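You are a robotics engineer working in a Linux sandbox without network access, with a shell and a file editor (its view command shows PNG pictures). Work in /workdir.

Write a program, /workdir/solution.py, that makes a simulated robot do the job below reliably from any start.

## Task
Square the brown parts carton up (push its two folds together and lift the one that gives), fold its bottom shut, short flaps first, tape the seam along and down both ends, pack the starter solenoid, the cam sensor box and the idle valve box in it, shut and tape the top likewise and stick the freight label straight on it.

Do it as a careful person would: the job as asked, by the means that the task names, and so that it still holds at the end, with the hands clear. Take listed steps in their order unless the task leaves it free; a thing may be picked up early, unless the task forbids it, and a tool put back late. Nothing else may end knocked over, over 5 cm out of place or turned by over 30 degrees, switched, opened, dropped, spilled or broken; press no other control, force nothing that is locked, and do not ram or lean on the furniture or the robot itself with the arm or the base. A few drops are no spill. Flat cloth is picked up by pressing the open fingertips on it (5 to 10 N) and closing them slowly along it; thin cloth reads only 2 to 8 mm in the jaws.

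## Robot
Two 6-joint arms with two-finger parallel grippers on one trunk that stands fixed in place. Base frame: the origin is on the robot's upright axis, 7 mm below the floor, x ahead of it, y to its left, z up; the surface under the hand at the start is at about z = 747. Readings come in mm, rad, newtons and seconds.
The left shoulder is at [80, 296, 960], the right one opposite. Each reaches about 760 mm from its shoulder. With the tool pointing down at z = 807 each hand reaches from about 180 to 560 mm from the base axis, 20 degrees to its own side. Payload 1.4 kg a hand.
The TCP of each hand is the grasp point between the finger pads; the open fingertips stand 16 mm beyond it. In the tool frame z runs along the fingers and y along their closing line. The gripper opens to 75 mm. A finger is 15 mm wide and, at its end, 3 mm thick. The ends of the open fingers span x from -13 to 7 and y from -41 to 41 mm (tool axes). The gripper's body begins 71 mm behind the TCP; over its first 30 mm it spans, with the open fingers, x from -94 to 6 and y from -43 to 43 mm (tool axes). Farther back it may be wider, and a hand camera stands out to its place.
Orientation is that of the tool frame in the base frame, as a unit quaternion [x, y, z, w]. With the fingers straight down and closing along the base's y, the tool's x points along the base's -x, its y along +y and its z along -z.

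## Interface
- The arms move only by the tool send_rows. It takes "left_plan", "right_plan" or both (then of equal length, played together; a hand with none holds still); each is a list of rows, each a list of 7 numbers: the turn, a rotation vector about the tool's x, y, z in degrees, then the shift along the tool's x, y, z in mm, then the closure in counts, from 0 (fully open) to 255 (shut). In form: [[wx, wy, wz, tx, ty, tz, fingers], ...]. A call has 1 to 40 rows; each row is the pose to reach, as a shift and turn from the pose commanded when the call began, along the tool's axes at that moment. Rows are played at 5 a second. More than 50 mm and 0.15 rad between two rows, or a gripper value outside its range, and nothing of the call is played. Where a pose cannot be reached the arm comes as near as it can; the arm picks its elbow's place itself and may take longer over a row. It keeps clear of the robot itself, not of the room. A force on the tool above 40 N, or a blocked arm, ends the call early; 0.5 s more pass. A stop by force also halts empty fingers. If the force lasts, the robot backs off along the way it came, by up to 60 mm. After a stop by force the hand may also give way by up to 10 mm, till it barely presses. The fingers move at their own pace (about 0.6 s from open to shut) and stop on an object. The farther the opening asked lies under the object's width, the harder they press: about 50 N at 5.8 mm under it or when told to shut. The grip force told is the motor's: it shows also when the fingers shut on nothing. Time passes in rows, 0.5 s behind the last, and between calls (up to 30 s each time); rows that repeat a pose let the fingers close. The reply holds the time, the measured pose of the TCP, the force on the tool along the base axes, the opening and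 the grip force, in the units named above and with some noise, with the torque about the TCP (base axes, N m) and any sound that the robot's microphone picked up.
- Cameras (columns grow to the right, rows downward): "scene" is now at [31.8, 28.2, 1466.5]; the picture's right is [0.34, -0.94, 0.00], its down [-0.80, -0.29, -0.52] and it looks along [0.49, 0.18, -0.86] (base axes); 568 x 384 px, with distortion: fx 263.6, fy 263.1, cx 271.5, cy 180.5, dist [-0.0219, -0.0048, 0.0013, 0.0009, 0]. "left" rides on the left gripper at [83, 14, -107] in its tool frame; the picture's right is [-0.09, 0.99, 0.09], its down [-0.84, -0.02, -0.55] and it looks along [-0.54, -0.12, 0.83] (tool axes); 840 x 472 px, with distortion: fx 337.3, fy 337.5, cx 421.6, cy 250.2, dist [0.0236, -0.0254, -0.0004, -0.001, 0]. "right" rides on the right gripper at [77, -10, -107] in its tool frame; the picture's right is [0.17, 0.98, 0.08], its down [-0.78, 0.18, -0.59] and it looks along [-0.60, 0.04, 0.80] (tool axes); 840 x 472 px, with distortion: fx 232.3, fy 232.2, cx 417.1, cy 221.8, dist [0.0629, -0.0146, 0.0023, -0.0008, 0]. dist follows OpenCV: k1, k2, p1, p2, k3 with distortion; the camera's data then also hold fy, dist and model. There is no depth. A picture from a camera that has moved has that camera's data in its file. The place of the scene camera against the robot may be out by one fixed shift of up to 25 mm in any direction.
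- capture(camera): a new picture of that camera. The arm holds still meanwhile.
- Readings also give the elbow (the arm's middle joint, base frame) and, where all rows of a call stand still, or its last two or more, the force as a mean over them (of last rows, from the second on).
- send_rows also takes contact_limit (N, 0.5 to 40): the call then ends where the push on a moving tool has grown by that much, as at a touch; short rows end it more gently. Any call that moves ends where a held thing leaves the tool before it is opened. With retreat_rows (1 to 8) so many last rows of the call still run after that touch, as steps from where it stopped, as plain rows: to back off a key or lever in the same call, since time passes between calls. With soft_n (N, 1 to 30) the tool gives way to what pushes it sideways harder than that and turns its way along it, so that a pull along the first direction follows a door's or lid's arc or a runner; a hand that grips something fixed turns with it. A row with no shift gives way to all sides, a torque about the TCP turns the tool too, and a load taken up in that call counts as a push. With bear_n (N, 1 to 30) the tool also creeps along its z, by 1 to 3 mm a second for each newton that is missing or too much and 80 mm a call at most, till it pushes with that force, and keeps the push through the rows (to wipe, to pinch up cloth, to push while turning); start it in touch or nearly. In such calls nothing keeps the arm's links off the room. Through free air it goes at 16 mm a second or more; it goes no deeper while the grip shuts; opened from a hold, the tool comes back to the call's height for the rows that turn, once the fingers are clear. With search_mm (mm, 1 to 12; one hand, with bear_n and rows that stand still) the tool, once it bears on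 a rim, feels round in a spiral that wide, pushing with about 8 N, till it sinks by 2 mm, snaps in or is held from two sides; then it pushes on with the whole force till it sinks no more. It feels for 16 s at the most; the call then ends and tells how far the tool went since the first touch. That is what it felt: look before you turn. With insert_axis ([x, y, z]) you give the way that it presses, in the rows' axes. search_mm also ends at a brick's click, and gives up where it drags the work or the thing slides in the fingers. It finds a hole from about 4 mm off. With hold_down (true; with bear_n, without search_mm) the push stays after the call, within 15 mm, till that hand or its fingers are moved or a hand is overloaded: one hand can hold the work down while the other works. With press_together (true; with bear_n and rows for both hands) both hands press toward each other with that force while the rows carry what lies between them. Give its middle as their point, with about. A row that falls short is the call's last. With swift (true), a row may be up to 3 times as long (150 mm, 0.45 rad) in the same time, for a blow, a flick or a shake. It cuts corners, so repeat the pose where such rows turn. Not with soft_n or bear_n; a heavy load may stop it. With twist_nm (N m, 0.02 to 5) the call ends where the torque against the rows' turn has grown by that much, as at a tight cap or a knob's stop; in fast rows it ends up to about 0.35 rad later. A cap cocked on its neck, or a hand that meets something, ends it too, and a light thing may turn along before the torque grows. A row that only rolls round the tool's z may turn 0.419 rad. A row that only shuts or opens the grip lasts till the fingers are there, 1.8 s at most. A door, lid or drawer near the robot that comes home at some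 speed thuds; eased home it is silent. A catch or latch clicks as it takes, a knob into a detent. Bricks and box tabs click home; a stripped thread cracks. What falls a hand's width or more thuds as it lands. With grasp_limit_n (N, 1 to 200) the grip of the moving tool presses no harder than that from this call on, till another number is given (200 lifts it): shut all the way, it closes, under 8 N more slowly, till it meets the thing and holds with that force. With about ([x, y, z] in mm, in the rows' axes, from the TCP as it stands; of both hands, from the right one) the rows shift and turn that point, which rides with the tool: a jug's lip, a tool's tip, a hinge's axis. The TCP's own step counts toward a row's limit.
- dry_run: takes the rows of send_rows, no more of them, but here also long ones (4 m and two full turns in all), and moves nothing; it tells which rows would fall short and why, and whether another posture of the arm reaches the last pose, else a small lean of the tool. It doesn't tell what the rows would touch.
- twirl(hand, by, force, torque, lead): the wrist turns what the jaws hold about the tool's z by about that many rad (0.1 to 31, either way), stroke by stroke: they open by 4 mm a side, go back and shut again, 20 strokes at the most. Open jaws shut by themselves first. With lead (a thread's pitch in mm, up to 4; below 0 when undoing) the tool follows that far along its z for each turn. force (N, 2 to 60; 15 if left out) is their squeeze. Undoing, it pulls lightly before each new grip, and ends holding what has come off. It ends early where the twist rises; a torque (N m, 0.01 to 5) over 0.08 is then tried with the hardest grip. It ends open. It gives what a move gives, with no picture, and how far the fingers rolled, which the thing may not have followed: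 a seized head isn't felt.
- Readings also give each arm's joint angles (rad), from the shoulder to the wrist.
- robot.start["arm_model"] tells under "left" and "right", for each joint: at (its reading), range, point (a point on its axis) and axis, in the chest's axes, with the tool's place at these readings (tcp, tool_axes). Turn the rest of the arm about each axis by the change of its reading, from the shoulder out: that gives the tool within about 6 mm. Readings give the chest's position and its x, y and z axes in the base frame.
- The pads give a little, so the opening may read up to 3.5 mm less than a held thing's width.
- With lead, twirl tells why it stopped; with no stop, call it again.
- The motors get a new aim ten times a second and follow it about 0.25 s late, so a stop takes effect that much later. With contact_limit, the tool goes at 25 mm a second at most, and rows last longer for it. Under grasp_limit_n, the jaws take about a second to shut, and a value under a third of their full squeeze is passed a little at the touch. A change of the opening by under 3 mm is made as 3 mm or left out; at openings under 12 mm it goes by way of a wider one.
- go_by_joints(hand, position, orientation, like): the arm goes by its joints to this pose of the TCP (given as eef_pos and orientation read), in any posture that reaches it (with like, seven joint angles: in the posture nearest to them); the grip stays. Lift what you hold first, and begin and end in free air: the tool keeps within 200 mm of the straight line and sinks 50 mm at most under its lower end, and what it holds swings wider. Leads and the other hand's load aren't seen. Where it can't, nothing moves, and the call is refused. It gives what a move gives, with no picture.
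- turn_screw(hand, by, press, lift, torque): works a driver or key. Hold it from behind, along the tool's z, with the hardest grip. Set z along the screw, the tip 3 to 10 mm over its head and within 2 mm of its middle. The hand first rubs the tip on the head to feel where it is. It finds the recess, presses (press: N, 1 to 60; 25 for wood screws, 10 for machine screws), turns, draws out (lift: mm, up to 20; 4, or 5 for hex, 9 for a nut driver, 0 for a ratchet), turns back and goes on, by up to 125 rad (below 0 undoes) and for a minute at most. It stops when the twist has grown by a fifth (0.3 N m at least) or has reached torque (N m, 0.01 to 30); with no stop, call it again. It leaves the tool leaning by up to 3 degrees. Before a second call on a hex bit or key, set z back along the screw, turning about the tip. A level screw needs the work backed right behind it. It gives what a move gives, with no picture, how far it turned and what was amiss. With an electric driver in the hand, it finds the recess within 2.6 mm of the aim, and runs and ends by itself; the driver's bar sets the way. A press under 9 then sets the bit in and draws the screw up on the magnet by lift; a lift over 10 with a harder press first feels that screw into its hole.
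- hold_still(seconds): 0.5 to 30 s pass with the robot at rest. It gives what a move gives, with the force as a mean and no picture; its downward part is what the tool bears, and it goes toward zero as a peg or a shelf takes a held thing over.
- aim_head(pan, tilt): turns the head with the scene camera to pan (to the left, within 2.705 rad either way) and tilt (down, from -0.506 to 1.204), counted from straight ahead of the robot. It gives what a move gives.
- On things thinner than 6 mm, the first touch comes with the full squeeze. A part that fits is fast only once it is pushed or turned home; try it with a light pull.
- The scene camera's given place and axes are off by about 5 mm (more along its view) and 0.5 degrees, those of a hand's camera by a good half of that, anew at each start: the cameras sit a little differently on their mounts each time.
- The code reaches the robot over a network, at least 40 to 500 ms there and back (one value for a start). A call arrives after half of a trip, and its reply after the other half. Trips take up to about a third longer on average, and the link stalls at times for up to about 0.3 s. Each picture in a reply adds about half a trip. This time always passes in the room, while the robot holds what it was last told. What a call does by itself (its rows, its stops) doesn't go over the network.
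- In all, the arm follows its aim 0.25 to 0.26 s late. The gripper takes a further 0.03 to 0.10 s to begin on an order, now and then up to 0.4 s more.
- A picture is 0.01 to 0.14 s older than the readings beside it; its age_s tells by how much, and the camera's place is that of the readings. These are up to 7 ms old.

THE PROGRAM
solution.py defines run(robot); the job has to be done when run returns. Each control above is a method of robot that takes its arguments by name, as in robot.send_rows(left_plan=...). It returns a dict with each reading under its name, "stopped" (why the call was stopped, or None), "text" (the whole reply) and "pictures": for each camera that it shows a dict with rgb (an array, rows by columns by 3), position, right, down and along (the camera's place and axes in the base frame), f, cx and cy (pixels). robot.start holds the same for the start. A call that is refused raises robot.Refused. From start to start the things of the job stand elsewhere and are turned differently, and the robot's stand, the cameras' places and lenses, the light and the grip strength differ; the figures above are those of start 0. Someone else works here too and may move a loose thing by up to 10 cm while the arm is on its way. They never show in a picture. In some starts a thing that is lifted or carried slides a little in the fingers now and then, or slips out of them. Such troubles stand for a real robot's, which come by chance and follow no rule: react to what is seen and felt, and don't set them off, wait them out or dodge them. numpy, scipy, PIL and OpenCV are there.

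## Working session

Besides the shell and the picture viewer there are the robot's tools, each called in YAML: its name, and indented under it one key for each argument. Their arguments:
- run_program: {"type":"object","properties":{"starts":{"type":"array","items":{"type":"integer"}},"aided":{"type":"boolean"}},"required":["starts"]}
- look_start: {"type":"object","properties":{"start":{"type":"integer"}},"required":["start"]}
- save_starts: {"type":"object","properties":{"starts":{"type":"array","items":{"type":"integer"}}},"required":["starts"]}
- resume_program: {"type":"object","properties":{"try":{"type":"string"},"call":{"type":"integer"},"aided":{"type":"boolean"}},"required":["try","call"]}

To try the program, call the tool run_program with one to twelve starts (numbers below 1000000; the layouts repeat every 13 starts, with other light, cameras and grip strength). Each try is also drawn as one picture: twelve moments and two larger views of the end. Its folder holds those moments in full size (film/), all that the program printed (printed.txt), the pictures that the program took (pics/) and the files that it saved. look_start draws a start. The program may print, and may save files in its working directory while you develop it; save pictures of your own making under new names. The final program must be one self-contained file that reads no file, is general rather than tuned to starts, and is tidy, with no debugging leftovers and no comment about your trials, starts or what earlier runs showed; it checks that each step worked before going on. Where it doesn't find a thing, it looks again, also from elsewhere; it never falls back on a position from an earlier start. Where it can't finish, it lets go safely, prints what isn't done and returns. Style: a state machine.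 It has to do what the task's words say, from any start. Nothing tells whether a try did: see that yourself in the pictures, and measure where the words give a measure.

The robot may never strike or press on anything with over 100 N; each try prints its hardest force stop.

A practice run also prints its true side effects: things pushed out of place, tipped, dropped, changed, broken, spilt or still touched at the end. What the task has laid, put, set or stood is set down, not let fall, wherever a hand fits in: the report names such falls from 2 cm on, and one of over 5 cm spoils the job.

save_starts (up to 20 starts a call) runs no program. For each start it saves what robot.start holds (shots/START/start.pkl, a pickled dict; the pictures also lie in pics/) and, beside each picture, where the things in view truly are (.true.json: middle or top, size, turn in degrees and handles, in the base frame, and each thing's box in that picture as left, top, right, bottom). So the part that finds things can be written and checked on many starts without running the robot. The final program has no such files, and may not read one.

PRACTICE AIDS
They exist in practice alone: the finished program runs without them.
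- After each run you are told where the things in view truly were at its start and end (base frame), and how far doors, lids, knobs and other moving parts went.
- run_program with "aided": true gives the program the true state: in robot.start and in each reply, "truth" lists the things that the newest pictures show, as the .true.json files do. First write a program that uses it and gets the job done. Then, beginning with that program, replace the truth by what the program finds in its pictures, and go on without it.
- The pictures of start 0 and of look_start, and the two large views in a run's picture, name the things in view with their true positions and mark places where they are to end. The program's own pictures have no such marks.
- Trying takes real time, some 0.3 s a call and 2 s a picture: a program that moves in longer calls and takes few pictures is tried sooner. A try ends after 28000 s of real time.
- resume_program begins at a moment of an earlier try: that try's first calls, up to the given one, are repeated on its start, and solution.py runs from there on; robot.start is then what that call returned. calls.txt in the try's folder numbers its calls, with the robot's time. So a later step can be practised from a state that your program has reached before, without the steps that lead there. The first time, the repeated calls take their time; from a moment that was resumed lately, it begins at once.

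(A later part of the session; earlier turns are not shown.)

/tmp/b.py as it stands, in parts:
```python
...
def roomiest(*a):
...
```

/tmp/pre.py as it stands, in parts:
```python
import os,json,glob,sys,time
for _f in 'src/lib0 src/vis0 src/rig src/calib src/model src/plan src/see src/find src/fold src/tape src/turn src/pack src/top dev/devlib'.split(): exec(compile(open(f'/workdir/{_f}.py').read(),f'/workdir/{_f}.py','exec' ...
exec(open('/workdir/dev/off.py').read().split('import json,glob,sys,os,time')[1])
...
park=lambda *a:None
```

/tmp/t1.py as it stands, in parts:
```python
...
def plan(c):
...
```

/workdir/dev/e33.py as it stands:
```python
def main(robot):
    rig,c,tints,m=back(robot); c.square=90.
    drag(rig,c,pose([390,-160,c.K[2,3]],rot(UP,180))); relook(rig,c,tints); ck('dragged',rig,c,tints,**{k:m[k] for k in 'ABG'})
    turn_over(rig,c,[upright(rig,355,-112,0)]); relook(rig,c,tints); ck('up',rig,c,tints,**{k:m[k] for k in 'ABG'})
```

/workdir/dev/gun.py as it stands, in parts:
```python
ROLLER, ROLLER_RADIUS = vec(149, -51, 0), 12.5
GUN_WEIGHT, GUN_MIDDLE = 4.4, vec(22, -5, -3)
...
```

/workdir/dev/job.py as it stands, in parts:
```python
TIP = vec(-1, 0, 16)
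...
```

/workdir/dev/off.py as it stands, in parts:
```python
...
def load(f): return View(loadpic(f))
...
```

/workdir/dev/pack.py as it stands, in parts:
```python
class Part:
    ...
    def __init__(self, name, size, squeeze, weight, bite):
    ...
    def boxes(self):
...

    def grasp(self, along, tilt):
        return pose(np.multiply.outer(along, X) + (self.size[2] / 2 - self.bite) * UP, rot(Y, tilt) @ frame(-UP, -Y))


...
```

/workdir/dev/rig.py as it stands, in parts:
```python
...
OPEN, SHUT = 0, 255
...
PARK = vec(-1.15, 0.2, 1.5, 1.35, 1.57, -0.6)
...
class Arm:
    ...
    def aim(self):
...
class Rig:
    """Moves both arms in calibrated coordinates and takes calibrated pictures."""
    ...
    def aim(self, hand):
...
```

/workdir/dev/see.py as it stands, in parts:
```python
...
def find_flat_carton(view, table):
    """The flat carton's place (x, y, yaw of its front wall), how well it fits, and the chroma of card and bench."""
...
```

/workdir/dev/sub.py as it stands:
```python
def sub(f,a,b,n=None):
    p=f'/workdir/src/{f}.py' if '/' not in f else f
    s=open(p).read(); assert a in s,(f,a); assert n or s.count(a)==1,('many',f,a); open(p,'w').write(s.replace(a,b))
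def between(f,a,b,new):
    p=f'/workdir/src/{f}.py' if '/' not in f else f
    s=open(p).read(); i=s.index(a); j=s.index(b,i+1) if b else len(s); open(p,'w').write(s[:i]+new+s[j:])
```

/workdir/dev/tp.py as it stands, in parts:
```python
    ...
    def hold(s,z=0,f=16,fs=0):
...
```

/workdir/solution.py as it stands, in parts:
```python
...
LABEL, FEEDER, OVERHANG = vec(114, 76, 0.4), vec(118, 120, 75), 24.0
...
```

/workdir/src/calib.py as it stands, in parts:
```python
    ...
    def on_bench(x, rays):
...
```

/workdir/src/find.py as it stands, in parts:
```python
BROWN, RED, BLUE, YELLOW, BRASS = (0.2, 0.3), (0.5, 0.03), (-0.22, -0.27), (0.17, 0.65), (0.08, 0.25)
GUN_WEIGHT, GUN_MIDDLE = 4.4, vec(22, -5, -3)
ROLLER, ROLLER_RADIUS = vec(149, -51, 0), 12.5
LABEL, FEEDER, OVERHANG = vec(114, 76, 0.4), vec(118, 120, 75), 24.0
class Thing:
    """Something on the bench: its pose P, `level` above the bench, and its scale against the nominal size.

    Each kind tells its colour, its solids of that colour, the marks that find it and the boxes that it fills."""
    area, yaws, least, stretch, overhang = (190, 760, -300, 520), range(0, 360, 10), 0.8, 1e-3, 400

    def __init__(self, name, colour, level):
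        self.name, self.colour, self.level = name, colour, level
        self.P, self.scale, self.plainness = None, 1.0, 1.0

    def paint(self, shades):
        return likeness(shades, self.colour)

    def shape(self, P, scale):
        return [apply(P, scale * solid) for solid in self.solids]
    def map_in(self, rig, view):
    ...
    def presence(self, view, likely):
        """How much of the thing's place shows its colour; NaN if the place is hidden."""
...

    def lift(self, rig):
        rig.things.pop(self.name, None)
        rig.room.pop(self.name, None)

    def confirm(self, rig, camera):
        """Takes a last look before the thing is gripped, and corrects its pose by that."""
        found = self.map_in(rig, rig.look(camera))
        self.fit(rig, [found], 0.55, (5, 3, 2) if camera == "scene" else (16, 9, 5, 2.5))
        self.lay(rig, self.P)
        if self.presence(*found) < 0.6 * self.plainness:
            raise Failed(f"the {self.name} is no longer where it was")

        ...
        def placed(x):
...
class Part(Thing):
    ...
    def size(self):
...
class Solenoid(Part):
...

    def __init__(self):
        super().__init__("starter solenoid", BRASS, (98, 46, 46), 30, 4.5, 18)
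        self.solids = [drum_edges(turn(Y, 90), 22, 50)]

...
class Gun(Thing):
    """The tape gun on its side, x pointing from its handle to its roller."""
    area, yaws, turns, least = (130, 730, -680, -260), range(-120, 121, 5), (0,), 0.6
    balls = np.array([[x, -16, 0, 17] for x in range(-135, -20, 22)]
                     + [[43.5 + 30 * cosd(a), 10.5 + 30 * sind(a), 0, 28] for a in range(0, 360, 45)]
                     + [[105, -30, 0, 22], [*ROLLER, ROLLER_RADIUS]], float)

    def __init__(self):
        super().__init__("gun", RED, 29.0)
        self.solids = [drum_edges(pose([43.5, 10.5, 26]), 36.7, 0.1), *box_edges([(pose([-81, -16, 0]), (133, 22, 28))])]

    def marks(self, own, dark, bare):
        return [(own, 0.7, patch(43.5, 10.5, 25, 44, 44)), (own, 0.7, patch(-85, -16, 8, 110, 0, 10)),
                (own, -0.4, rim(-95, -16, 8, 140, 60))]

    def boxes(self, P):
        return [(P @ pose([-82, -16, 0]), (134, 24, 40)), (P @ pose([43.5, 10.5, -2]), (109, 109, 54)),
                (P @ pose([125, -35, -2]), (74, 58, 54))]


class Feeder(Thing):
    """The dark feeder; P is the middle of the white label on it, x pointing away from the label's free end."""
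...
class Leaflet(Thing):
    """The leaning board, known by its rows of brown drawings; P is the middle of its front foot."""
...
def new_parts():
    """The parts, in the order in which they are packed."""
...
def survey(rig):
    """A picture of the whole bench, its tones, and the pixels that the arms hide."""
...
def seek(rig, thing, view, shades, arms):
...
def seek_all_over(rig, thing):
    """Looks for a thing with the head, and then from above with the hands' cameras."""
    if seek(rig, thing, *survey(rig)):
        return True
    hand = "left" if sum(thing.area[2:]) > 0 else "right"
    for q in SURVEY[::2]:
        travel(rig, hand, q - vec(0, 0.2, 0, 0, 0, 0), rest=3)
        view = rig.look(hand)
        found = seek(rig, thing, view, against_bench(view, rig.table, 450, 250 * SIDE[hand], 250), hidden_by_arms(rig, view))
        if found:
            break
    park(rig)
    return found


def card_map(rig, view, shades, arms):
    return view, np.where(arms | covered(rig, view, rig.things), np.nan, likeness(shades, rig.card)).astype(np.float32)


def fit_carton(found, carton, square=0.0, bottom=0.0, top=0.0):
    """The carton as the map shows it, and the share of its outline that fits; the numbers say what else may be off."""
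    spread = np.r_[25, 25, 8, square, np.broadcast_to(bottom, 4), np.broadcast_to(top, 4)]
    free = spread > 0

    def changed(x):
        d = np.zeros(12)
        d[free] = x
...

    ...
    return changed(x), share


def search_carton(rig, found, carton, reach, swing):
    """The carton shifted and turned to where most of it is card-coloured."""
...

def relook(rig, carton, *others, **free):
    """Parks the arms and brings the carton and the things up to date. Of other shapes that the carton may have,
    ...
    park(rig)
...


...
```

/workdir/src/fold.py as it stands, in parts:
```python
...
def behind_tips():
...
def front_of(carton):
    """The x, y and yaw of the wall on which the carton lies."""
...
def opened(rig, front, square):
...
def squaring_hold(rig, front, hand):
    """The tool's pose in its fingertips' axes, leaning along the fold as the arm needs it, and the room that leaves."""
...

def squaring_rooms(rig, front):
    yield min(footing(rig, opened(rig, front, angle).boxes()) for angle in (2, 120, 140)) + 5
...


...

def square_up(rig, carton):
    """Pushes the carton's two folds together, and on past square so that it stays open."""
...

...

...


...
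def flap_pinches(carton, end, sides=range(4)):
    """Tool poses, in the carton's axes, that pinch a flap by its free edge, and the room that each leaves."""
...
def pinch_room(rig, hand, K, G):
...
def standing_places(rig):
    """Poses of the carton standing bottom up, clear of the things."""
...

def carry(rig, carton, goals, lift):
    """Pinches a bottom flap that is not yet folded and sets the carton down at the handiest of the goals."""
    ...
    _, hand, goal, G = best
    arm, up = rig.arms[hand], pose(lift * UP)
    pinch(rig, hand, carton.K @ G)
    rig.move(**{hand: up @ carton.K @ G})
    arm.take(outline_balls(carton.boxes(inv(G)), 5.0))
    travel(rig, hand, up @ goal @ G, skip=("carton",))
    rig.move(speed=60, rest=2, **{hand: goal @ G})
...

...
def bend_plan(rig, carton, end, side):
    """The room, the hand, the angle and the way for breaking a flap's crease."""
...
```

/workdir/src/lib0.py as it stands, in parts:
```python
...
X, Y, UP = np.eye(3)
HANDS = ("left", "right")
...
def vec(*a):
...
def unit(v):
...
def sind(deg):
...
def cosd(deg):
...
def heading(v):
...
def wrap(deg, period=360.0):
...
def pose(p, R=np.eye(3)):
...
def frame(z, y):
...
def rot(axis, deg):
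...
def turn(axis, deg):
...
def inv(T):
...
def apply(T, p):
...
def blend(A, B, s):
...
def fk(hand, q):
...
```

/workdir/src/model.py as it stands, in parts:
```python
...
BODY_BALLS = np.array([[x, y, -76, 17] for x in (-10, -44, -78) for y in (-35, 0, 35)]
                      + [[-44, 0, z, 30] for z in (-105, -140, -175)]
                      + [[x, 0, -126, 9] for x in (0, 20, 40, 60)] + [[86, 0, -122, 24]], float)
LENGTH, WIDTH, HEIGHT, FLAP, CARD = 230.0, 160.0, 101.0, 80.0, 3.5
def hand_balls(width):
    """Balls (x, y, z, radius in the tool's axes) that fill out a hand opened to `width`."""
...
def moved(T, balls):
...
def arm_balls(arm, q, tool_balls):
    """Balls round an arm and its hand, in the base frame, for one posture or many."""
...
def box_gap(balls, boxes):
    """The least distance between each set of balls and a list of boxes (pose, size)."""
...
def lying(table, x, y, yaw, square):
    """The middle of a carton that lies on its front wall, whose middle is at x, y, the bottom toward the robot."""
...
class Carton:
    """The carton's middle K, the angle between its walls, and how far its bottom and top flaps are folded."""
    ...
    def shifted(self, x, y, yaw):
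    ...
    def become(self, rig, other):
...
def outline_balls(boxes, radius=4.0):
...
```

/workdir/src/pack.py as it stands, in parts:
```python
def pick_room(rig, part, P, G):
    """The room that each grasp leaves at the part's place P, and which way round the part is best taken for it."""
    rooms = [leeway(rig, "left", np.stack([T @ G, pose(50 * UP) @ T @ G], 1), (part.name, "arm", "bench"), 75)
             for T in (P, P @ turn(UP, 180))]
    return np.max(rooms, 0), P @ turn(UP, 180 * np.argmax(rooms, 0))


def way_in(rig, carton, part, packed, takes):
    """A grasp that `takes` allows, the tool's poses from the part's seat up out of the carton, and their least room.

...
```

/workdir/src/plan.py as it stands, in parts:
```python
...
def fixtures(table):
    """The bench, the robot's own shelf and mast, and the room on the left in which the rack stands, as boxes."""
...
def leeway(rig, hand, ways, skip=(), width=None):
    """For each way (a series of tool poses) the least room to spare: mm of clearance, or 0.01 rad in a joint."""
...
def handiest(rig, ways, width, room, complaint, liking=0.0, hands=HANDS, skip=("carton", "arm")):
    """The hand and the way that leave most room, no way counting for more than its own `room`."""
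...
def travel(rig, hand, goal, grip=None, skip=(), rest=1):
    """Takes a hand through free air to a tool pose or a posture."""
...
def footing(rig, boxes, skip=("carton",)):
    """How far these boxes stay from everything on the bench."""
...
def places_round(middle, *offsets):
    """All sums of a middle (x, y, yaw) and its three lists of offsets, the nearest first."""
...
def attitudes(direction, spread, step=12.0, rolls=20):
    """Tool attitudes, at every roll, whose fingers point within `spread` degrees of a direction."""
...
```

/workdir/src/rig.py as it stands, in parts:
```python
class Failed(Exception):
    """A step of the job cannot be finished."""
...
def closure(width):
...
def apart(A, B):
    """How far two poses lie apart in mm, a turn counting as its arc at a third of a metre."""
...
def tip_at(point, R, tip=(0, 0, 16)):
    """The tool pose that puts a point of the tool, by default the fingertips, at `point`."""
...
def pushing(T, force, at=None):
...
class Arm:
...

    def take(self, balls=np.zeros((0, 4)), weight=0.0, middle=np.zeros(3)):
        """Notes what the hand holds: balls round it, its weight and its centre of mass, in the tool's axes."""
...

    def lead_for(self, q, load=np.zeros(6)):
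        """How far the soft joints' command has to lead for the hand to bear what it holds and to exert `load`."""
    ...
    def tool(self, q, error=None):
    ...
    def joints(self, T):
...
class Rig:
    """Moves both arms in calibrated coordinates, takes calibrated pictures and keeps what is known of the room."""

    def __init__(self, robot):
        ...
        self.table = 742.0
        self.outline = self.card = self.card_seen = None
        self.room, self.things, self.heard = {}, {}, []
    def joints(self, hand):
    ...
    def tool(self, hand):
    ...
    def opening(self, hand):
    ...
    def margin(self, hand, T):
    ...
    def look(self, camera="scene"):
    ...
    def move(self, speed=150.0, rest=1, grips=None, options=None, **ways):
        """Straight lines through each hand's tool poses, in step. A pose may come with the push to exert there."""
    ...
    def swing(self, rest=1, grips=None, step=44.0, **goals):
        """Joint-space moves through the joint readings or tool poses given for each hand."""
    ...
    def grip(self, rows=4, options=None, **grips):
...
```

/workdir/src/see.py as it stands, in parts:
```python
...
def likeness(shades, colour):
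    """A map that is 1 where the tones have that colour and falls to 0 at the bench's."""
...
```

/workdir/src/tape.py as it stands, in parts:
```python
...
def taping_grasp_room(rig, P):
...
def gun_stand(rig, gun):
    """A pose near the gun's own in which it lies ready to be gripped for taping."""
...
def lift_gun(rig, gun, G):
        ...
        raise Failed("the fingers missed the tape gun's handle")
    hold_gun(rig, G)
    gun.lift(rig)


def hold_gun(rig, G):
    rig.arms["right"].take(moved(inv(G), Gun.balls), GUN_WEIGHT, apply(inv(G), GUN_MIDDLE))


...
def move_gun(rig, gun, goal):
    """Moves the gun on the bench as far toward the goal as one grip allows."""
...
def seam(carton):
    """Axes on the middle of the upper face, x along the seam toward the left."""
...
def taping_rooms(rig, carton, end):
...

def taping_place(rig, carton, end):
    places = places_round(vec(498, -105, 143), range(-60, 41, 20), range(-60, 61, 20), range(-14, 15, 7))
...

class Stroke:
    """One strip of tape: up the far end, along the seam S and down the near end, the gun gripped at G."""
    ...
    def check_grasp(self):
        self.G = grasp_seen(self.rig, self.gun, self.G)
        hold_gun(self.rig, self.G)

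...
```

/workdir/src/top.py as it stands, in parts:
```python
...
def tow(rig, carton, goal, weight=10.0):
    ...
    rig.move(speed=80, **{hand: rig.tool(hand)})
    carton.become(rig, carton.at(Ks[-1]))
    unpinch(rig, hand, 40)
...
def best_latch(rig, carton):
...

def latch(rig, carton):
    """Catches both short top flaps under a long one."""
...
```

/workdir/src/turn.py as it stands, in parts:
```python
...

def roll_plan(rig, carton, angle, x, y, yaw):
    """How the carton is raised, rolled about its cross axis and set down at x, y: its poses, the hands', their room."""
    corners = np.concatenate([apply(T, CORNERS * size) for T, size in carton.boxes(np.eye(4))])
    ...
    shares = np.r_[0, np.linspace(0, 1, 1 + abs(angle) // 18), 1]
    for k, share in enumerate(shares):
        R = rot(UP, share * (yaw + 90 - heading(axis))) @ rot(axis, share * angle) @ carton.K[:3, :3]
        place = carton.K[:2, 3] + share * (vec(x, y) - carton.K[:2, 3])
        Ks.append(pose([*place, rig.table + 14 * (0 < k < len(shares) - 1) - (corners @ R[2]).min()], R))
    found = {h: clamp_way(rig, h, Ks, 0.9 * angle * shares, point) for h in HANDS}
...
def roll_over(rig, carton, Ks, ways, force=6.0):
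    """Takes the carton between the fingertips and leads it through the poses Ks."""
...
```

```bash
cd /workdir && python3 - <<'E'
exec(open('dev/sub.py').read())
sub('find','''    def grasp(self, along, tilt):
        return pose(np.multiply.outer(along, X) + (self.size[2] / 2 - self.bite) * UP, rot(Y, tilt) @ frame(-UP, -Y))''',
'''    def grasp(self, along, tilt, lean=0.0):
        place = np.multiply.outer(along, X) + (self.size[2] / 2 - self.bite) * UP
        return pose(place, rot(X, lean) @ rot(Y, tilt) @ frame(-UP, -Y))''')
between('rig','    def take(self','    def lead_for','''    def take(self, balls=np.zeros((0, 4)), weight=0.0, middle=np.zeros(3), seat=None):
        """Notes what the hand holds: balls round it, its weight and its centre of mass, all in the tool's axes,
        and a pose of the tool at which it can be set down."""
        self.held, self.weight, self.middle, self.seat = balls, weight, middle, seat

''')
between('find','    def lift(self, rig):','    def confirm','''    def hold(self, rig, hand, G):
        """Notes that a hand has taken the thing off the bench, with the tool at G in the thing's axes."""
        rig.room.pop(self.name, None)
        rig.arms[hand].take(moved(inv(G), self.balls()), self.weight, apply(inv(G), self.middle), self.P @ G)

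''')
sub('find','''    area, yaws, least, stretch, overhang = (190, 760, -300, 520), range(0, 360, 10), 0.8, 1e-3, 400
''','''    area, yaws, least, stretch, overhang = (190, 760, -300, 520), range(0, 360, 10), 0.8, 1e-3, 400
    middle = np.zeros(3)
''')
sub('find','GUN_WEIGHT, GUN_MIDDLE = 4.4, vec(22, -5, -3)\n','')
between('find','    balls = np.array([[x, -16','    def __init__(self):\n        super().__init__("gun"','''    weight, middle = 4.4, vec(22, -5, -3)

    @staticmethod
    def balls():
        return np.array([[x, -16, 0, 17] for x in range(-135, -20, 22)]
                        + [[43.5 + 30 * cosd(a), 10.5 + 30 * sind(a), 0, 28] for a in range(0, 360, 45)]
                        + [[105, -30, 0, 22], [*ROLLER, ROLLER_RADIUS]], float)

''')
sub('tape','''    hold_gun(rig, G)
    gun.lift(rig)


def hold_gun(rig, G):
    rig.arms["right"].take(moved(inv(G), Gun.balls), GUN_WEIGHT, apply(inv(G), GUN_MIDDLE))
''','''    gun.hold(rig, "right", G)
''')
sub('tape','hold_gun(self.rig, self.G)','self.gun.hold(self.rig, "right", self.G)')
sub('tape','Gun.balls)','Gun.balls())')
sub('fold','''    rig.move(**{hand: up @ carton.K @ G})
    arm.take(outline_balls(carton.boxes(inv(G)), 5.0))
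''','''    arm.take(outline_balls(carton.boxes(inv(G)), 5.0), seat=carton.K @ G)
    rig.move(**{hand: up @ carton.K @ G})
''')
between('pack','def pick_room','def way_in','''def pick_room(rig, part, P, G):
    """The room that each grasp leaves at the part's place P, and which way round the part is best taken for it."""
    rooms = [leeway(rig, "left", np.stack([T @ G, pose(85 * UP) @ T @ G], 1), (part.name, "arm", "bench"), 75)
             for T in (P, P @ turn(UP, 180))]
    over_bench = box_gap(moved(P @ G, hand_balls(75)), rig.room["bench"])
    return np.minimum(np.max(rooms, 0), 4 * over_bench + 4), P @ turn(UP, 180 * np.argmax(rooms, 0))


''')
open('src/pack.py','a').write('''
def check_held(rig, part):
    if abs(rig.opening("left") + 2 - part.size[1]) > 8:
        raise Failed(f"the {part.name} is not in the hand as it should be")


def fetch(rig, part, G, held):
    """Takes a last look at a part, grips it with the tool at G and lifts it; it then sits in the hand as `held`."""
    P = pick_room(rig, part, part.P, G[None])[1][0]
    travel(rig, "left", pose(85 * UP) @ P @ G, OPEN, rest=3)
    way_round = inv(part.P) @ P
    part.confirm(rig, "left")
    if apart(part.P @ way_round, P) > 130:
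        raise Failed(f"the {part.name} lies otherwise than it seemed to")
    P = part.P @ way_round
    rig.move(speed=80, rest=2, left=[pose(45 * UP) @ P @ G, P @ G])
    rig.grip(rows=7, options={"grasp_limit_n": part.squeeze}, left=SHUT)
    check_held(rig, part)
    part.hold(rig, "left", way_round @ held)
    rig.move(speed=100, left=pose(50 * UP) @ P @ G)
    check_held(rig, part)


def let_go(rig, hand, gap):
    """Lets what the hand holds bear on what is under it, and opens by that much."""
    rig.arms[hand].take()
    rig.move(speed=60, rest=2, **{hand: pushing(rig.aim(hand), -0.5 * UP)})
    rig.grip(rows=3, options={"grasp_limit_n": 200}, **{hand: closure(rig.opening(hand) + gap)})


def restage(rig, part, wanted):
    """Sets a part down anew, where the grasp `wanted` can take it."""
    tilt, lean = np.reshape(np.meshgrid(range(-50, 51, 10), range(-16, 17, 8)), (2, -1))
    G, held = part.grasp(0, tilt, lean), part.grasp(0, tilt)
    taken = np.minimum(pick_room(rig, part, part.P, G)[0], 28 - np.abs(lean) - 0.1 * np.abs(tilt))

    def at(x, y, yaw):
        return pose([x, y, part.P[2, 3]], rot(UP, yaw))

    def rooms(place):
        yield footing(rig, part.boxes(at(*place)), (part.name,)) - 20
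        yield on_bench(rig, *place[:2]) - 40
        yield pick_room(rig, part, at(*place), wanted[None])[0][0] - 8
        yield np.minimum(taken, pick_room(rig, part, at(*place), held)[0]).max()

    places = places_round(vec(400, 210, heading(part.P[:3, 0])), range(-120, 121, 30), range(-120, 181, 30), range(-90, 90, 30))
    place, room = roomiest(places, rooms, min(18, taken.max()))
    if room <= 0:
        raise Failed(f"the {part.name} is out of reach")
    laid, P = pick_room(rig, part, at(*place), held)
    k = np.argmax(np.minimum(taken, laid))
    way_round = inv(part.P) @ pick_room(rig, part, part.P, G)[1][k]
    fetch(rig, part, G[k], held[k])
    travel(rig, "left", pose(40 * UP) @ P[k] @ held[k], rest=0)
    rig.move(speed=70, left=P[k] @ held[k])
    part.lay(rig, P[k] @ way_round)
    let_go(rig, "left", 30)
    rig.move(left=pose(60 * UP) @ P[k] @ held[k])


def put_in(rig, carton, part, G, way):
    """Takes a part down the way to its seat in the carton."""
    try:
        fetch(rig, part, G, G)
        travel(rig, "left", way[-1])
        rig.move(speed=70, rest=2, left=list(way[-2::-1]))
        if (rig.tool("left") - way[0])[2, 3] > 24:
            rig.move(speed=90, left=list(way[2:]))
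            raise Failed(f"the {part.name} does not go down into the carton")
    except Failed:
        over_carton = (np.abs((inv(carton.K) @ rig.tool("left"))[:2, 3]) < [LENGTH / 2, WIDTH / 2]).all()
        if rig.opening("left") > 15 or not over_carton:
            raise
    P = rig.tool("left") @ inv(G)
    part.P = pose([*P[:2, 3], rig.table + 2 * CARD + part.size[2] / 2], rot(UP, heading(P[:3, 0])))
    del rig.things[part.name]
    let_go(rig, "left", 11)
    rig.move(speed=90, left=[*way[1:][way[1:, 2, 3] > rig.aim("left")[2, 3]], way[-1]])
''')
open('src/turn.py','a').write('''

def roll_choices(rig, carton, place):
    """The roll that brings the carton's top up at that place with most room: its poses, the hands', and the room."""
    axis = carton.K[:3, 1] * np.sign(carton.K[1, 1])
    angles = [angle for angle in (90, -90, 180, -180) if (rot(axis, angle) @ carton.K[:3, 2])[2] < -0.7]
    return max((roll_plan(rig, carton, angle, *place) for angle in angles), key=lambda plan: plan[2])


def rolling_rooms(rig, carton):
    place = (*carton.K[:2, 3], wrap(heading(carton.K[:3, 0]), 180))
    yield on_bench(rig, *place[:2]) - 55
    yield footing(rig, [(carton.K, (2 * (HEIGHT / 2 + FLAP + 45), WIDTH, HEIGHT + FLAP)), *carton.boxes()])
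    yield roll_choices(rig, carton, place)[2]
''')
sub('turn','rig.table + 14 * (0 < k < len(shares) - 1) - (corners @ R[2]).min()','rig.table + rise - (corners @ R[2]).min()')
sub('turn','for k, share in enumerate(shares):','for share, rise in zip(shares, [0] + [14] * (len(shares) - 2) + [-4]):')
E
cat > src/label.py <<'E'
LABEL_PITCHES, LABEL_ASIDE = (10, 20, 30, 40, 50), 31


def label_end(L, pitch):
    """The axes of the free third of a label at L when that is bent up."""
    return L @ pose(-LABEL[0] / 6 * X) @ turn(Y, pitch)


def label_rooms(rig, hand, L, G, widths):
    """For each pinch G of the label at L, the pitch that leaves most room, and that room."""
    arm, near, rooms = rig.arms[hand], rig.room["feeder"] + rig.room["carton"], []
    for pitch, width in zip(LABEL_PITCHES, widths):
        E = label_end(L, pitch)
        ways = np.stack([E @ pose(-35 * X) @ G, E @ G, pose(90 * UP) @ E @ G], 1)
        close = np.minimum(4 * box_gap(moved(E @ G, hand_balls(width)), near),
                           1.5 * box_gap(arm_balls(arm, arm.joints(E @ G)[0], BODY_BALLS), near))
        spare = np.minimum(leeway(rig, hand, ways, ("arm", "feeder", "carton"), width), close)
        rooms.append(np.minimum(spare, 20) - 0.12 * abs(pitch - 22))
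    return np.array(LABEL_PITCHES)[np.argmax(rooms, 0)], np.max(rooms, 0)


def label_plan(rig, carton, L):
    """The room, the hand, its pinch, the label's place on the carton and the pitches to take and to lay it with."""
    G = np.array([tip_at(vec(-22, -22 * sind(yaw), 0), rot(UP, yaw) @ frame(X, face * UP), TIP)
                  for yaw in range(-90, 91, 10) for face in (1, -1)])
    plans = []
    for hand in HANDS:
        take, first = label_rooms(rig, hand, L, G, np.minimum(24 + 76 * sind(LABEL_PITCHES), 75))
        for place in (seam(carton) @ pose(side * LABEL_ASIDE * Y) @ turn(UP, way) for side in (1, -1) for way in (0, 180)):
            lay, second = label_rooms(rig, hand, place, G, [4] * len(LABEL_PITCHES))
            k = np.argmax(np.minimum(first, second) + 0.1 * (first + second))
            plans.append((min(first[k], second[k]), hand, G[k], place, take[k], lay[k]))
    return max(plans, key=lambda plan: plan[0])


def lay_label(rig, carton, feeder):
    """Peels the label off its feeder by its free end and lays it on the carton, along the seam. Gives its place."""
    room, hand, G, place, take, lay = label_plan(rig, carton, feeder.P)
    if room <= -3:
        raise Failed("the label is out of reach")
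    arm, ahead = rig.arms[hand], place[:3, 0]
    travel(rig, hand, label_end(feeder.P, take) @ pose(-35 * X) @ G, closure(24 + 76 * sind(take)))
    feeder.confirm(rig, "scene")
    T = label_end(feeder.P, take) @ G
    rig.move(speed=50, rest=2, **{hand: T})
    rig.grip(**{hand: SHUT})
    rig.move(speed=60, **{hand: pose(90 * UP) @ T})
    T = label_end(place, lay) @ G
    arm.take(moved(inv(G), outline_balls([(turn(Y, 18) @ pose(38 * X), (76, 76, 4))])))
    travel(rig, hand, pose(90 * UP) @ T)
    arm.take()
    if feeder.presence(*feeder.map_in(rig, rig.look())) > 0.6 * feeder.plainness:
        raise Failed("the label has stayed on the feeder")
    rig.move(speed=45, rest=2, **{hand: [pose(60 * UP + 24 * ahead) @ T, pose(30 * UP + 8 * ahead) @ T, T]})
    rig.grip(**{hand: closure(14)})
    rig.move(speed=40, **{hand: [pose(-30 * ahead) @ T, pose(40 * UP - 45 * ahead) @ T]})
    return place


def rub_label(rig, place):
    """Presses the label on all over with the shut fingertips."""
    points, R = apply(place, [[x, y, 0] for x in (38, 0, -38) for y in (-22, 0, 22)]), attitudes(-UP, 60, 12, 20)
    ways = pose(points)[None] @ tip_at(np.zeros(3), R, TIP)[:, None]
    room = 4 * (moved(ways[:, 0], behind_tips()) @ vec(0, 0, 1, -1) - place[2, 3]).min(1) + 12
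    hand, way = handiest(rig, ways, 0.0, np.minimum(room, 22), "the label cannot be reached", -10 * R[:, 2, 2])
    up = pose(20 * UP)
    travel(rig, hand, up @ way[0], SHUT, rest=0)
    rig.move(speed=90, **{hand: [key for T in way for key in (up @ T, T, *[pushing(T, -10 * UP)] * 3, T, up @ T)]})
E
grep -n "rig.room\[.*\] = \[\]\|\.lift(" src/*.py
```

```text
(no output)
```

```bash
cd /workdir && python3 - <<'E'
exec(open('dev/sub.py').read())
between('find','def fit_carton','    free = spread','''def fit_carton(found, carton):
    """The carton as the map shows it, and the share of its outline that fits."""
    flaps = np.r_[carton.bottom, carton.top]
    skew = 0 if carton.square < 5 or carton.bottom.min() > 80 else 8 if carton.bottom.max() < 15 else 3
    spread = np.r_[25, 25, 8, skew, 5 * ((flaps > 15) & (flaps < 80))]
''')
sub('find',', **free','',n=1)
between('fold','def squaring_rooms','def square_up','''def squaring_rooms(rig, carton):
    """A function that yields the rooms for squaring up the flat carton somewhere else and standing it on end from there."""
    G, room = flap_pinches(Carton(np.eye(4), 86), BOTTOM)
    goals, clear = standing_places(rig), min(footing(rig, carton.boxes()), 8)
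    ends = {h: np.minimum(3 * room, np.max([pinch_room(rig, h, K, G) for K in goals], 0)) for h in HANDS}

    def rooms(there):
        front = front_of(there)
        yield min(footing(rig, opened(rig, front, angle).boxes()) for angle in (2, 120, 140)) + 5
        yield 99 if footing(rig, carton.boxes(blend(carton.K, there.K, 0.5))) >= clear - 1 else -99
        yield min(on_bench(rig, *apply(there.K, reach * X)[:2]) for reach in (-195, 195)) - 15
        for hand in HANDS:
            yield squaring_hold(rig, front, hand)[1]
        yield max(np.minimum(end[end > 8], pinch_room(rig, h, lying(rig.table, *front, 86), G[end > 8])).max(initial=-50)
                  for h, end in ends.items()) - 4

    return rooms


''')
between('tape','def taping_place','class Stroke','')
sub('fold','def carry(rig, carton, goals, lift):','def carry(rig, carton, *goals):')
sub('fold','arm, up = rig.arms[hand], pose(lift * UP)','arm, up = rig.arms[hand], pose((25 if carton.K[2, 2] > 0.5 else 45) * UP)')
open('src/plan.py','a').write('''

def back_off(rig, hand):
    """Draws a hand out of wherever it is, by the first way that the arm can go."""
    T, homeward = rig.tool(hand), unit((fk(hand, PARK[hand]) - rig.tool(hand))[:3, 3])
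    for first in (-45 * T[:3, 2], 30 * UP, 30 * homeward):
        for then in (50 * UP, 25 * UP + 25 * homeward, 0 * UP):
            way = np.array([T, pose(first) @ T, pose(first + then) @ T])
            if rig.margin(hand, way).min() > -0.02 and first[2] > -5:
                return rig.move(speed=80, **{hand: list(way)})
''')
E
cat > src/job.py <<'E'
class Job:
    """The state machine. A state does one step, checks it, and is entered again after a trouble."""
    STEPS = {"calibrate": "finding the arms' and the cameras' errors",
             "find_things": "finding the things",
             "square": "squaring the carton up",
             "stand": "standing the carton bottom up",
             "fold_bottom_short": "folding the short bottom flaps",
             "fold_bottom_long": "folding the long bottom flaps",
             "tape_bottom": "taping the bottom",
             "turn_over": "turning the carton over",
             "pack": "packing the parts",
             "fold_top_short": "folding the short top flaps",
             "fold_top_long": "folding the long top flaps",
             "tape_top": "taping the top",
             "stick_label": "sticking the label on",
             "put_gun_back": "putting the tape gun back"}
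    TRIES = 5

    def __init__(self, robot):
        self.rig, self.troubles = Rig(robot), (Failed, robot.Refused)
        self.state, self.tries = "calibrate", 0
        self.gun, self.feeder, self.parts, self.packed = Gun(), Feeder(), new_parts(), []
        self.carton = self.before = self.gun_home = self.label = None

    def look(self, *others):
        return relook(self.rig, self.carton, *others)

    def work(self, action, *args):
        """Does something to the carton, and makes sure by a look that it has taken."""
        self.before = self.carton.at(self.carton.K)
        action(self.rig, self.carton, *args)
        if self.look(self.before):
            raise Failed("the carton looks as it did before")

    def settle(self, move, rooms, poses):
        """Moves the carton, in as many goes as it takes, to one of the poses at which rooms(carton) are wide."""
        if min(rooms(self.carton)) > 12:
            return
        goal, best = roomiest(poses, lambda K: rooms(self.carton.at(K)), 16)
        for go in range(5):
            if min(rooms(self.carton)) > max(min(best - 2, 12) - 2 * go, 0):
                return
            move(self.rig, self.carton, goal)
            self.look()
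        raise Failed("the carton does not come to where the hands can work on it")

    def poses_round(self, middle, *offsets):
        return [self.carton.placed(*place) for place in places_round(vec(*middle), *offsets)]

    def find(self, thing):
        if not seek_all_over(self.rig, thing):
            raise Failed(f"the {thing.name} is nowhere to be seen")

    def calibrate(self):
        self.rig.swing(**PARK)
        self.rig.robot.aim_head(pan=-0.1, tilt=1.05)
        calibrate(self.rig)
        self.rig.room = fixtures(self.rig.table)
        return "find_things"

    def find_things(self):
        rig = self.rig
        sight = survey(rig)
        seek(rig, Leaflet(), *sight)
        if not seek(rig, self.gun, *sight):
            self.find(self.gun)
        self.carton, self.gun_home = find_flat_carton(rig, *sight), self.gun.P
        for thing in (self.feeder, *self.parts[::-1]):
            if not seek(rig, thing, *sight):
                self.find(thing)
        return "square"

    def square(self):
        rig, carton = self.rig, self.carton
        if carton.square < 10:
            shifts = places_round(np.zeros(3), range(-100, 101, 20), range(-100, 101, 20), range(-40, 41, 8))
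            self.settle(drag, squaring_rooms(rig, carton), [carton.shifted(*shift) for shift in shifts])
        if carton.square < 70:
            square_up(rig, carton)
            self.look(*[opened(rig, front_of(carton), angle) for angle in (2, 25, 55)])
        if carton.square < 70:
            raise Failed("the carton has not stayed open")
        return "stand"

    def stand(self):
        if self.carton.K[2, 2] < 0.5:
            self.work(carry, *standing_places(self.rig))
        return "fold_bottom_short"

    def fold_bottom_short(self):
        for side in SHORT_SIDES:
            if self.carton.bottom[side] < 15:
                self.work(bend, BOTTOM, side)
            if self.carton.bottom[side] < 70:
                self.work(tuck, side)
        return "fold_bottom_long"

    def fold_long(self, end, move):
        poses = self.poses_round((498, -105, 143), range(-60, 41, 20), range(-60, 61, 20), range(-14, 15, 7))
        for side in LONG_SIDES:
            if self.carton.flaps(end)[side] < 15:
                self.settle(move, lambda there: taping_rooms(self.rig, there, end), poses)
                self.work(bend, end, side)
        for side in LONG_SIDES:
            self.work(push_down, end, side)

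    def fold_bottom_long(self):
        self.fold_long(BOTTOM, carry)
        return "tape_bottom"

    def tape(self, end):
        rig, gun = self.rig, self.gun
        if self.tries:
            self.find(gun)
        for _ in range(3):
            if taping_grasp_room(rig, gun.P) < 6:
                move_gun(rig, gun, gun_stand(rig, gun))
        self.work(tape, gun, end)

    def tape_bottom(self):
        self.tape(BOTTOM)
        return "turn_over"

    def turn_over(self):
        rig, carton = self.rig, self.carton
        if carton.K[2, 2] > 0.5:
            poses = self.poses_round((395, -75, -5), range(-40, 21, 20), range(-80, 41, 20), (-10, 0, 10))
            self.settle(drag, lambda there: rolling_rooms(rig, there), poses)
        if carton.K[2, 2] > -0.5:
            Ks, ways, room = roll_choices(rig, carton)
            if room <= 0:
                raise Failed("the hands have no room to turn the carton over")
            self.before = carton.at(Ks[len(Ks) // 2])
            roll_over(rig, carton, Ks, ways)
            if self.look(self.before, carton.at(Ks[0])):
                raise Failed("the carton has slipped from the fingers")
        return "pack"

    def pack(self):
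        rig = self.rig
        part = self.parts[len(self.packed)]
        if self.tries:
            self.find(part)

        def plan(takes):
            return way_in(rig, self.carton, part, self.packed, takes)

        G, way, room = plan(lambda G: pick_room(rig, part, part.P, G)[0])
        if pick_room(rig, part, part.P, G[None])[0][0] < 12 or room < 4:
            wanted, _, best = plan(lambda G: np.full(len(G), 99))
            if pick_room(rig, part, part.P, wanted[None])[0][0] < 12:
                restage(rig, part, wanted)
                G, way, room = plan(lambda G: pick_room(rig, part, part.P, G)[0])
        if room < -6:
            raise Failed(f"the {part.name} has no way into the carton")
        put_in(rig, self.carton, part, G, way)
        self.packed.append(part)
        self.look()
        return "pack" if len(self.packed) < len(self.parts) else "fold_top_short"

    def fold_top_short(self):
        rig, carton = self.rig, self.carton
        if carton.top[1::2].max() < 15:
            poses = self.poses_round((445, -105, -75), range(-40, 41, 20), range(-60, 41, 20), (-10, 0, 5))
            self.settle(tow, lambda there: latching_rooms(rig, there), poses)
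            for side in SHORT_SIDES:
                if carton.top[side] < 15:
                    self.work(bend, TOP, side)
                if carton.top[side] < 45:
                    self.work(push_down, TOP, side)
            self.work(latch)
        return "fold_top_long"

    def fold_top_long(self):
        self.fold_long(TOP, tow)
        return "tape_top"

    def tape_top(self):
        self.tape(TOP)
        return "stick_label"

    def stick_label(self):
        if self.label is None:
            if self.tries:
                self.find(self.feeder)
            self.label = lay_label(self.rig, self.carton, self.feeder)
        rub_label(self.rig, self.label)
        self.look()
        return "put_gun_back"

    def put_gun_back(self):
        rig, gun = self.rig, self.gun
        for _ in range(3):
            if apart(gun.P, self.gun_home) > 30:
                move_gun(rig, gun, self.gun_home)
        park(rig)
        self.find(gun)
        if np.linalg.norm((gun.P - self.gun_home)[:3, 3]) > 30 or apart(gun.P, self.gun_home) > 90:
            raise Failed("the tape gun does not lie as it did")
        return "done"

    def withdraw(self):
        """Sets down what the hands hold, lets go, and parks the arms."""
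        rig = self.rig
        for hand, arm in rig.arms.items():
            if arm.seat is not None and rig.opening(hand) > 1.2:
                seat = arm.seat
                if apart(rig.tool(hand), seat) > 70:
                    back_off(rig, hand)
                    travel(rig, hand, pose(45 * UP) @ seat, skip=("carton",) * (arm.weight == 0))
                rig.move(speed=60, rest=2, **{hand: seat})
            arm.take()
            if np.abs(rig.joints(hand) - PARK[hand]).max() > 0.1:
                rig.grip(options={"grasp_limit_n": 200}, **{hand: closure(rig.opening(hand) + 20)})
                back_off(rig, hand)
            for thing in rig.things.values():
                if thing.name not in rig.room and hand == thing.hand:
                    thing.lay(rig, thing.P)
            park(rig, hand)

    def step(self):
        """Runs the present state once. False when it has failed too often."""
        try:
            if self.tries and self.carton is not None:
                self.withdraw()
                self.look(*[self.before] * (self.before is not None))
            self.state, self.tries, self.before = getattr(self, self.state)(), 0, None
        except self.troubles as trouble:
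            print(f"Trouble in {self.STEPS[self.state]}: {trouble}.")
            self.tries += 1
        return self.tries < self.TRIES

    def run(self):
        while self.state != "done":
            if not self.step():
                return self.give_up()
        print("The carton is packed, taped and labelled.")

    def give_up(self):
        try:
            self.withdraw()
        except self.troubles as trouble:
            print(f"The hands could not be drawn clear: {trouble}.")
        print("Not done: " + ", ".join(list(self.STEPS.values())[list(self.STEPS).index(self.state):]) + ".")


def run(robot):
    Job(robot).run()
E
python3 - <<'E'
exec(open('/workdir/dev/sub.py').read())
sub('find','def relook(','''def find_flat_carton(rig, view, shades, arms):
    """The flat carton, searched for on the bench before the robot, its bottom flaps toward the robot."""
    found = card_map(rig, view, shades, arms)
    carton = search_carton(rig, found, opened(rig, (450, -80, -90), 2), 240, 60)
    for _ in range(2):
        carton, share = fit_carton(found, carton)
    if share < 0.5:
        raise Failed("the flat carton is nowhere to be seen")
    carton.become(rig, carton)
    rig.card_seen = found[1]
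    return carton


def relook(''')
sub('find','likeness(shades, rig.card)','likeness(shades, BROWN)')
sub('rig','self.outline = self.card = self.card_seen','self.outline = self.card_seen')
sub('find','    middle = np.zeros(3)\n','    hand, middle = "left", np.zeros(3)\n')
sub('find','    weight, middle = 4.4, vec(22, -5, -3)','    hand, weight, middle = "right", 4.4, vec(22, -5, -3)')
sub('find','''    hand = "left" if sum(thing.area[2:]) > 0 else "right"
''','''    hand = thing.hand
''')
between('turn','def roll_choices',None,'''def roll_choices(rig, carton):
    """The roll that brings the carton's top up with most room: its poses, the hands' poses, and the room."""
    axis = carton.K[:3, 1] * np.sign(carton.K[1, 1])
    angles = [angle for angle in (90, -90, 180, -180) if (rot(axis, angle) @ carton.K[:3, 2])[2] < -0.7]
    return max((roll_plan(rig, carton, angle) for angle in angles), key=lambda plan: plan[2])


def rolling_rooms(rig, carton):
    """The rooms for turning the carton over where it stands, and for packing it there."""
    x, y = carton.K[:2, 3]
    yield 0.5 * (445 - x)
    yield 28 - abs(wrap(heading(carton.K[:3, 0]) + 8, 180))
    yield on_bench(rig, x, y) - 55
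    yield footing(rig, [(carton.K, (2 * (HEIGHT / 2 + FLAP + 45), WIDTH, HEIGHT + FLAP)), *carton.boxes()])
    yield roll_choices(rig, carton)[2]
''')
sub('turn','def roll_plan(rig, carton, angle, x, y, yaw):','def roll_plan(rig, carton, angle):')
sub('turn',' and set down at x, y: its',' and set down: its')
between('turn','        R = rot(UP, share','    found =','''        R = rot(axis, share * angle) @ carton.K[:3, :3]
        Ks.append(pose([*carton.K[:2, 3], rig.table + rise - (corners @ R[2]).min()], R))
''')
sub('turn','carton.at(Ks[-1])','carton.at(pose(4 * UP) @ Ks[-1])')
sub('top','def latch(rig, carton):','''def latching_rooms(rig, carton):
    yield footing(rig, carton.boxes())
    yield on_bench(rig, *carton.K[:2, 3]) - 60
    for side in SHORT_SIDES:
        if carton.top[side] < 15:
            yield bend_plan(rig, carton, TOP, side)[0]
    yield best_latch(rig, carton)[0]


def latch(rig, carton):''')
E
sed -i 's#src/top dev/devlib#src/top src/label src/job dev/devlib#' /workdir/dev/pre.py; cp /workdir/dev/pre.py /tmp/pre.py; cat /workdir/runs/077*/calls.txt | tail -3; ls /workdir/runs/077* /workdir/runs/078_start0; python3 -c "
import pickle
d=pickle.load(open('/workdir/shots/8/start.pkl','rb')); print([k for k in d]); print([k for k in d['pictures']['scene']])"
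```

```text
494 1158.5 s send_rows
495 1158.7 s capture
496 1158.9 s capture
/workdir/runs/077_start8:
calls.txt
ck_labelled.pkl
film
film.png
log.txt
pics
printed.txt
s_477_v.pkl
s_477_v.png
s_480_v.pkl
s_480_v.png
s_482_v.pkl
s_482_v.png
s_484_v.pkl
s_484_v.png
s_486_v.pkl
s_486_v.png
s_488_v.pkl
s_488_v.png
s_493_v.pkl
s_493_v.png
s_495_w.pkl
s_495_w.png
s_496_c.pkl
s_496_c.png
solution.py

/workdir/runs/078_start0:
calls.txt
ck_cal.pkl
film
film.png
log.txt
pics
printed.txt
s_003_raw.pkl
s_003_raw.png
s_048_r.pkl
s_048_r.png
s_050_m.pkl
s_050_m.png
s_052_sta.pkl
s_052_sta.png
s_054_cam.pkl
s_054_cam.png
s_056_idl.pkl
s_056_idl.png
s_058_red.pkl
s_058_red.png
solution.py
['stopped', 'text', 'clock', 'left_eef_pos', 'left_orientation', 'left_ft_force', 'left_moment', 'left_opening', 'left_grip_force', 'left_joint angles', 'left_elbow', 'right_eef_pos', 'right_orientation', 'right_ft_force', 'right_moment', 'right_opening', 'right_grip_force', 'right_joint angles', 'right_elbow', 'chest position', 'chest axes', 'head pan, tilt', 'pictures', 'arm_model']
['position', 'right', 'down', 'along', 'f', 'cx', 'cy', 'fy', 'dist', 'model', 'age_s', 'rgb']
```

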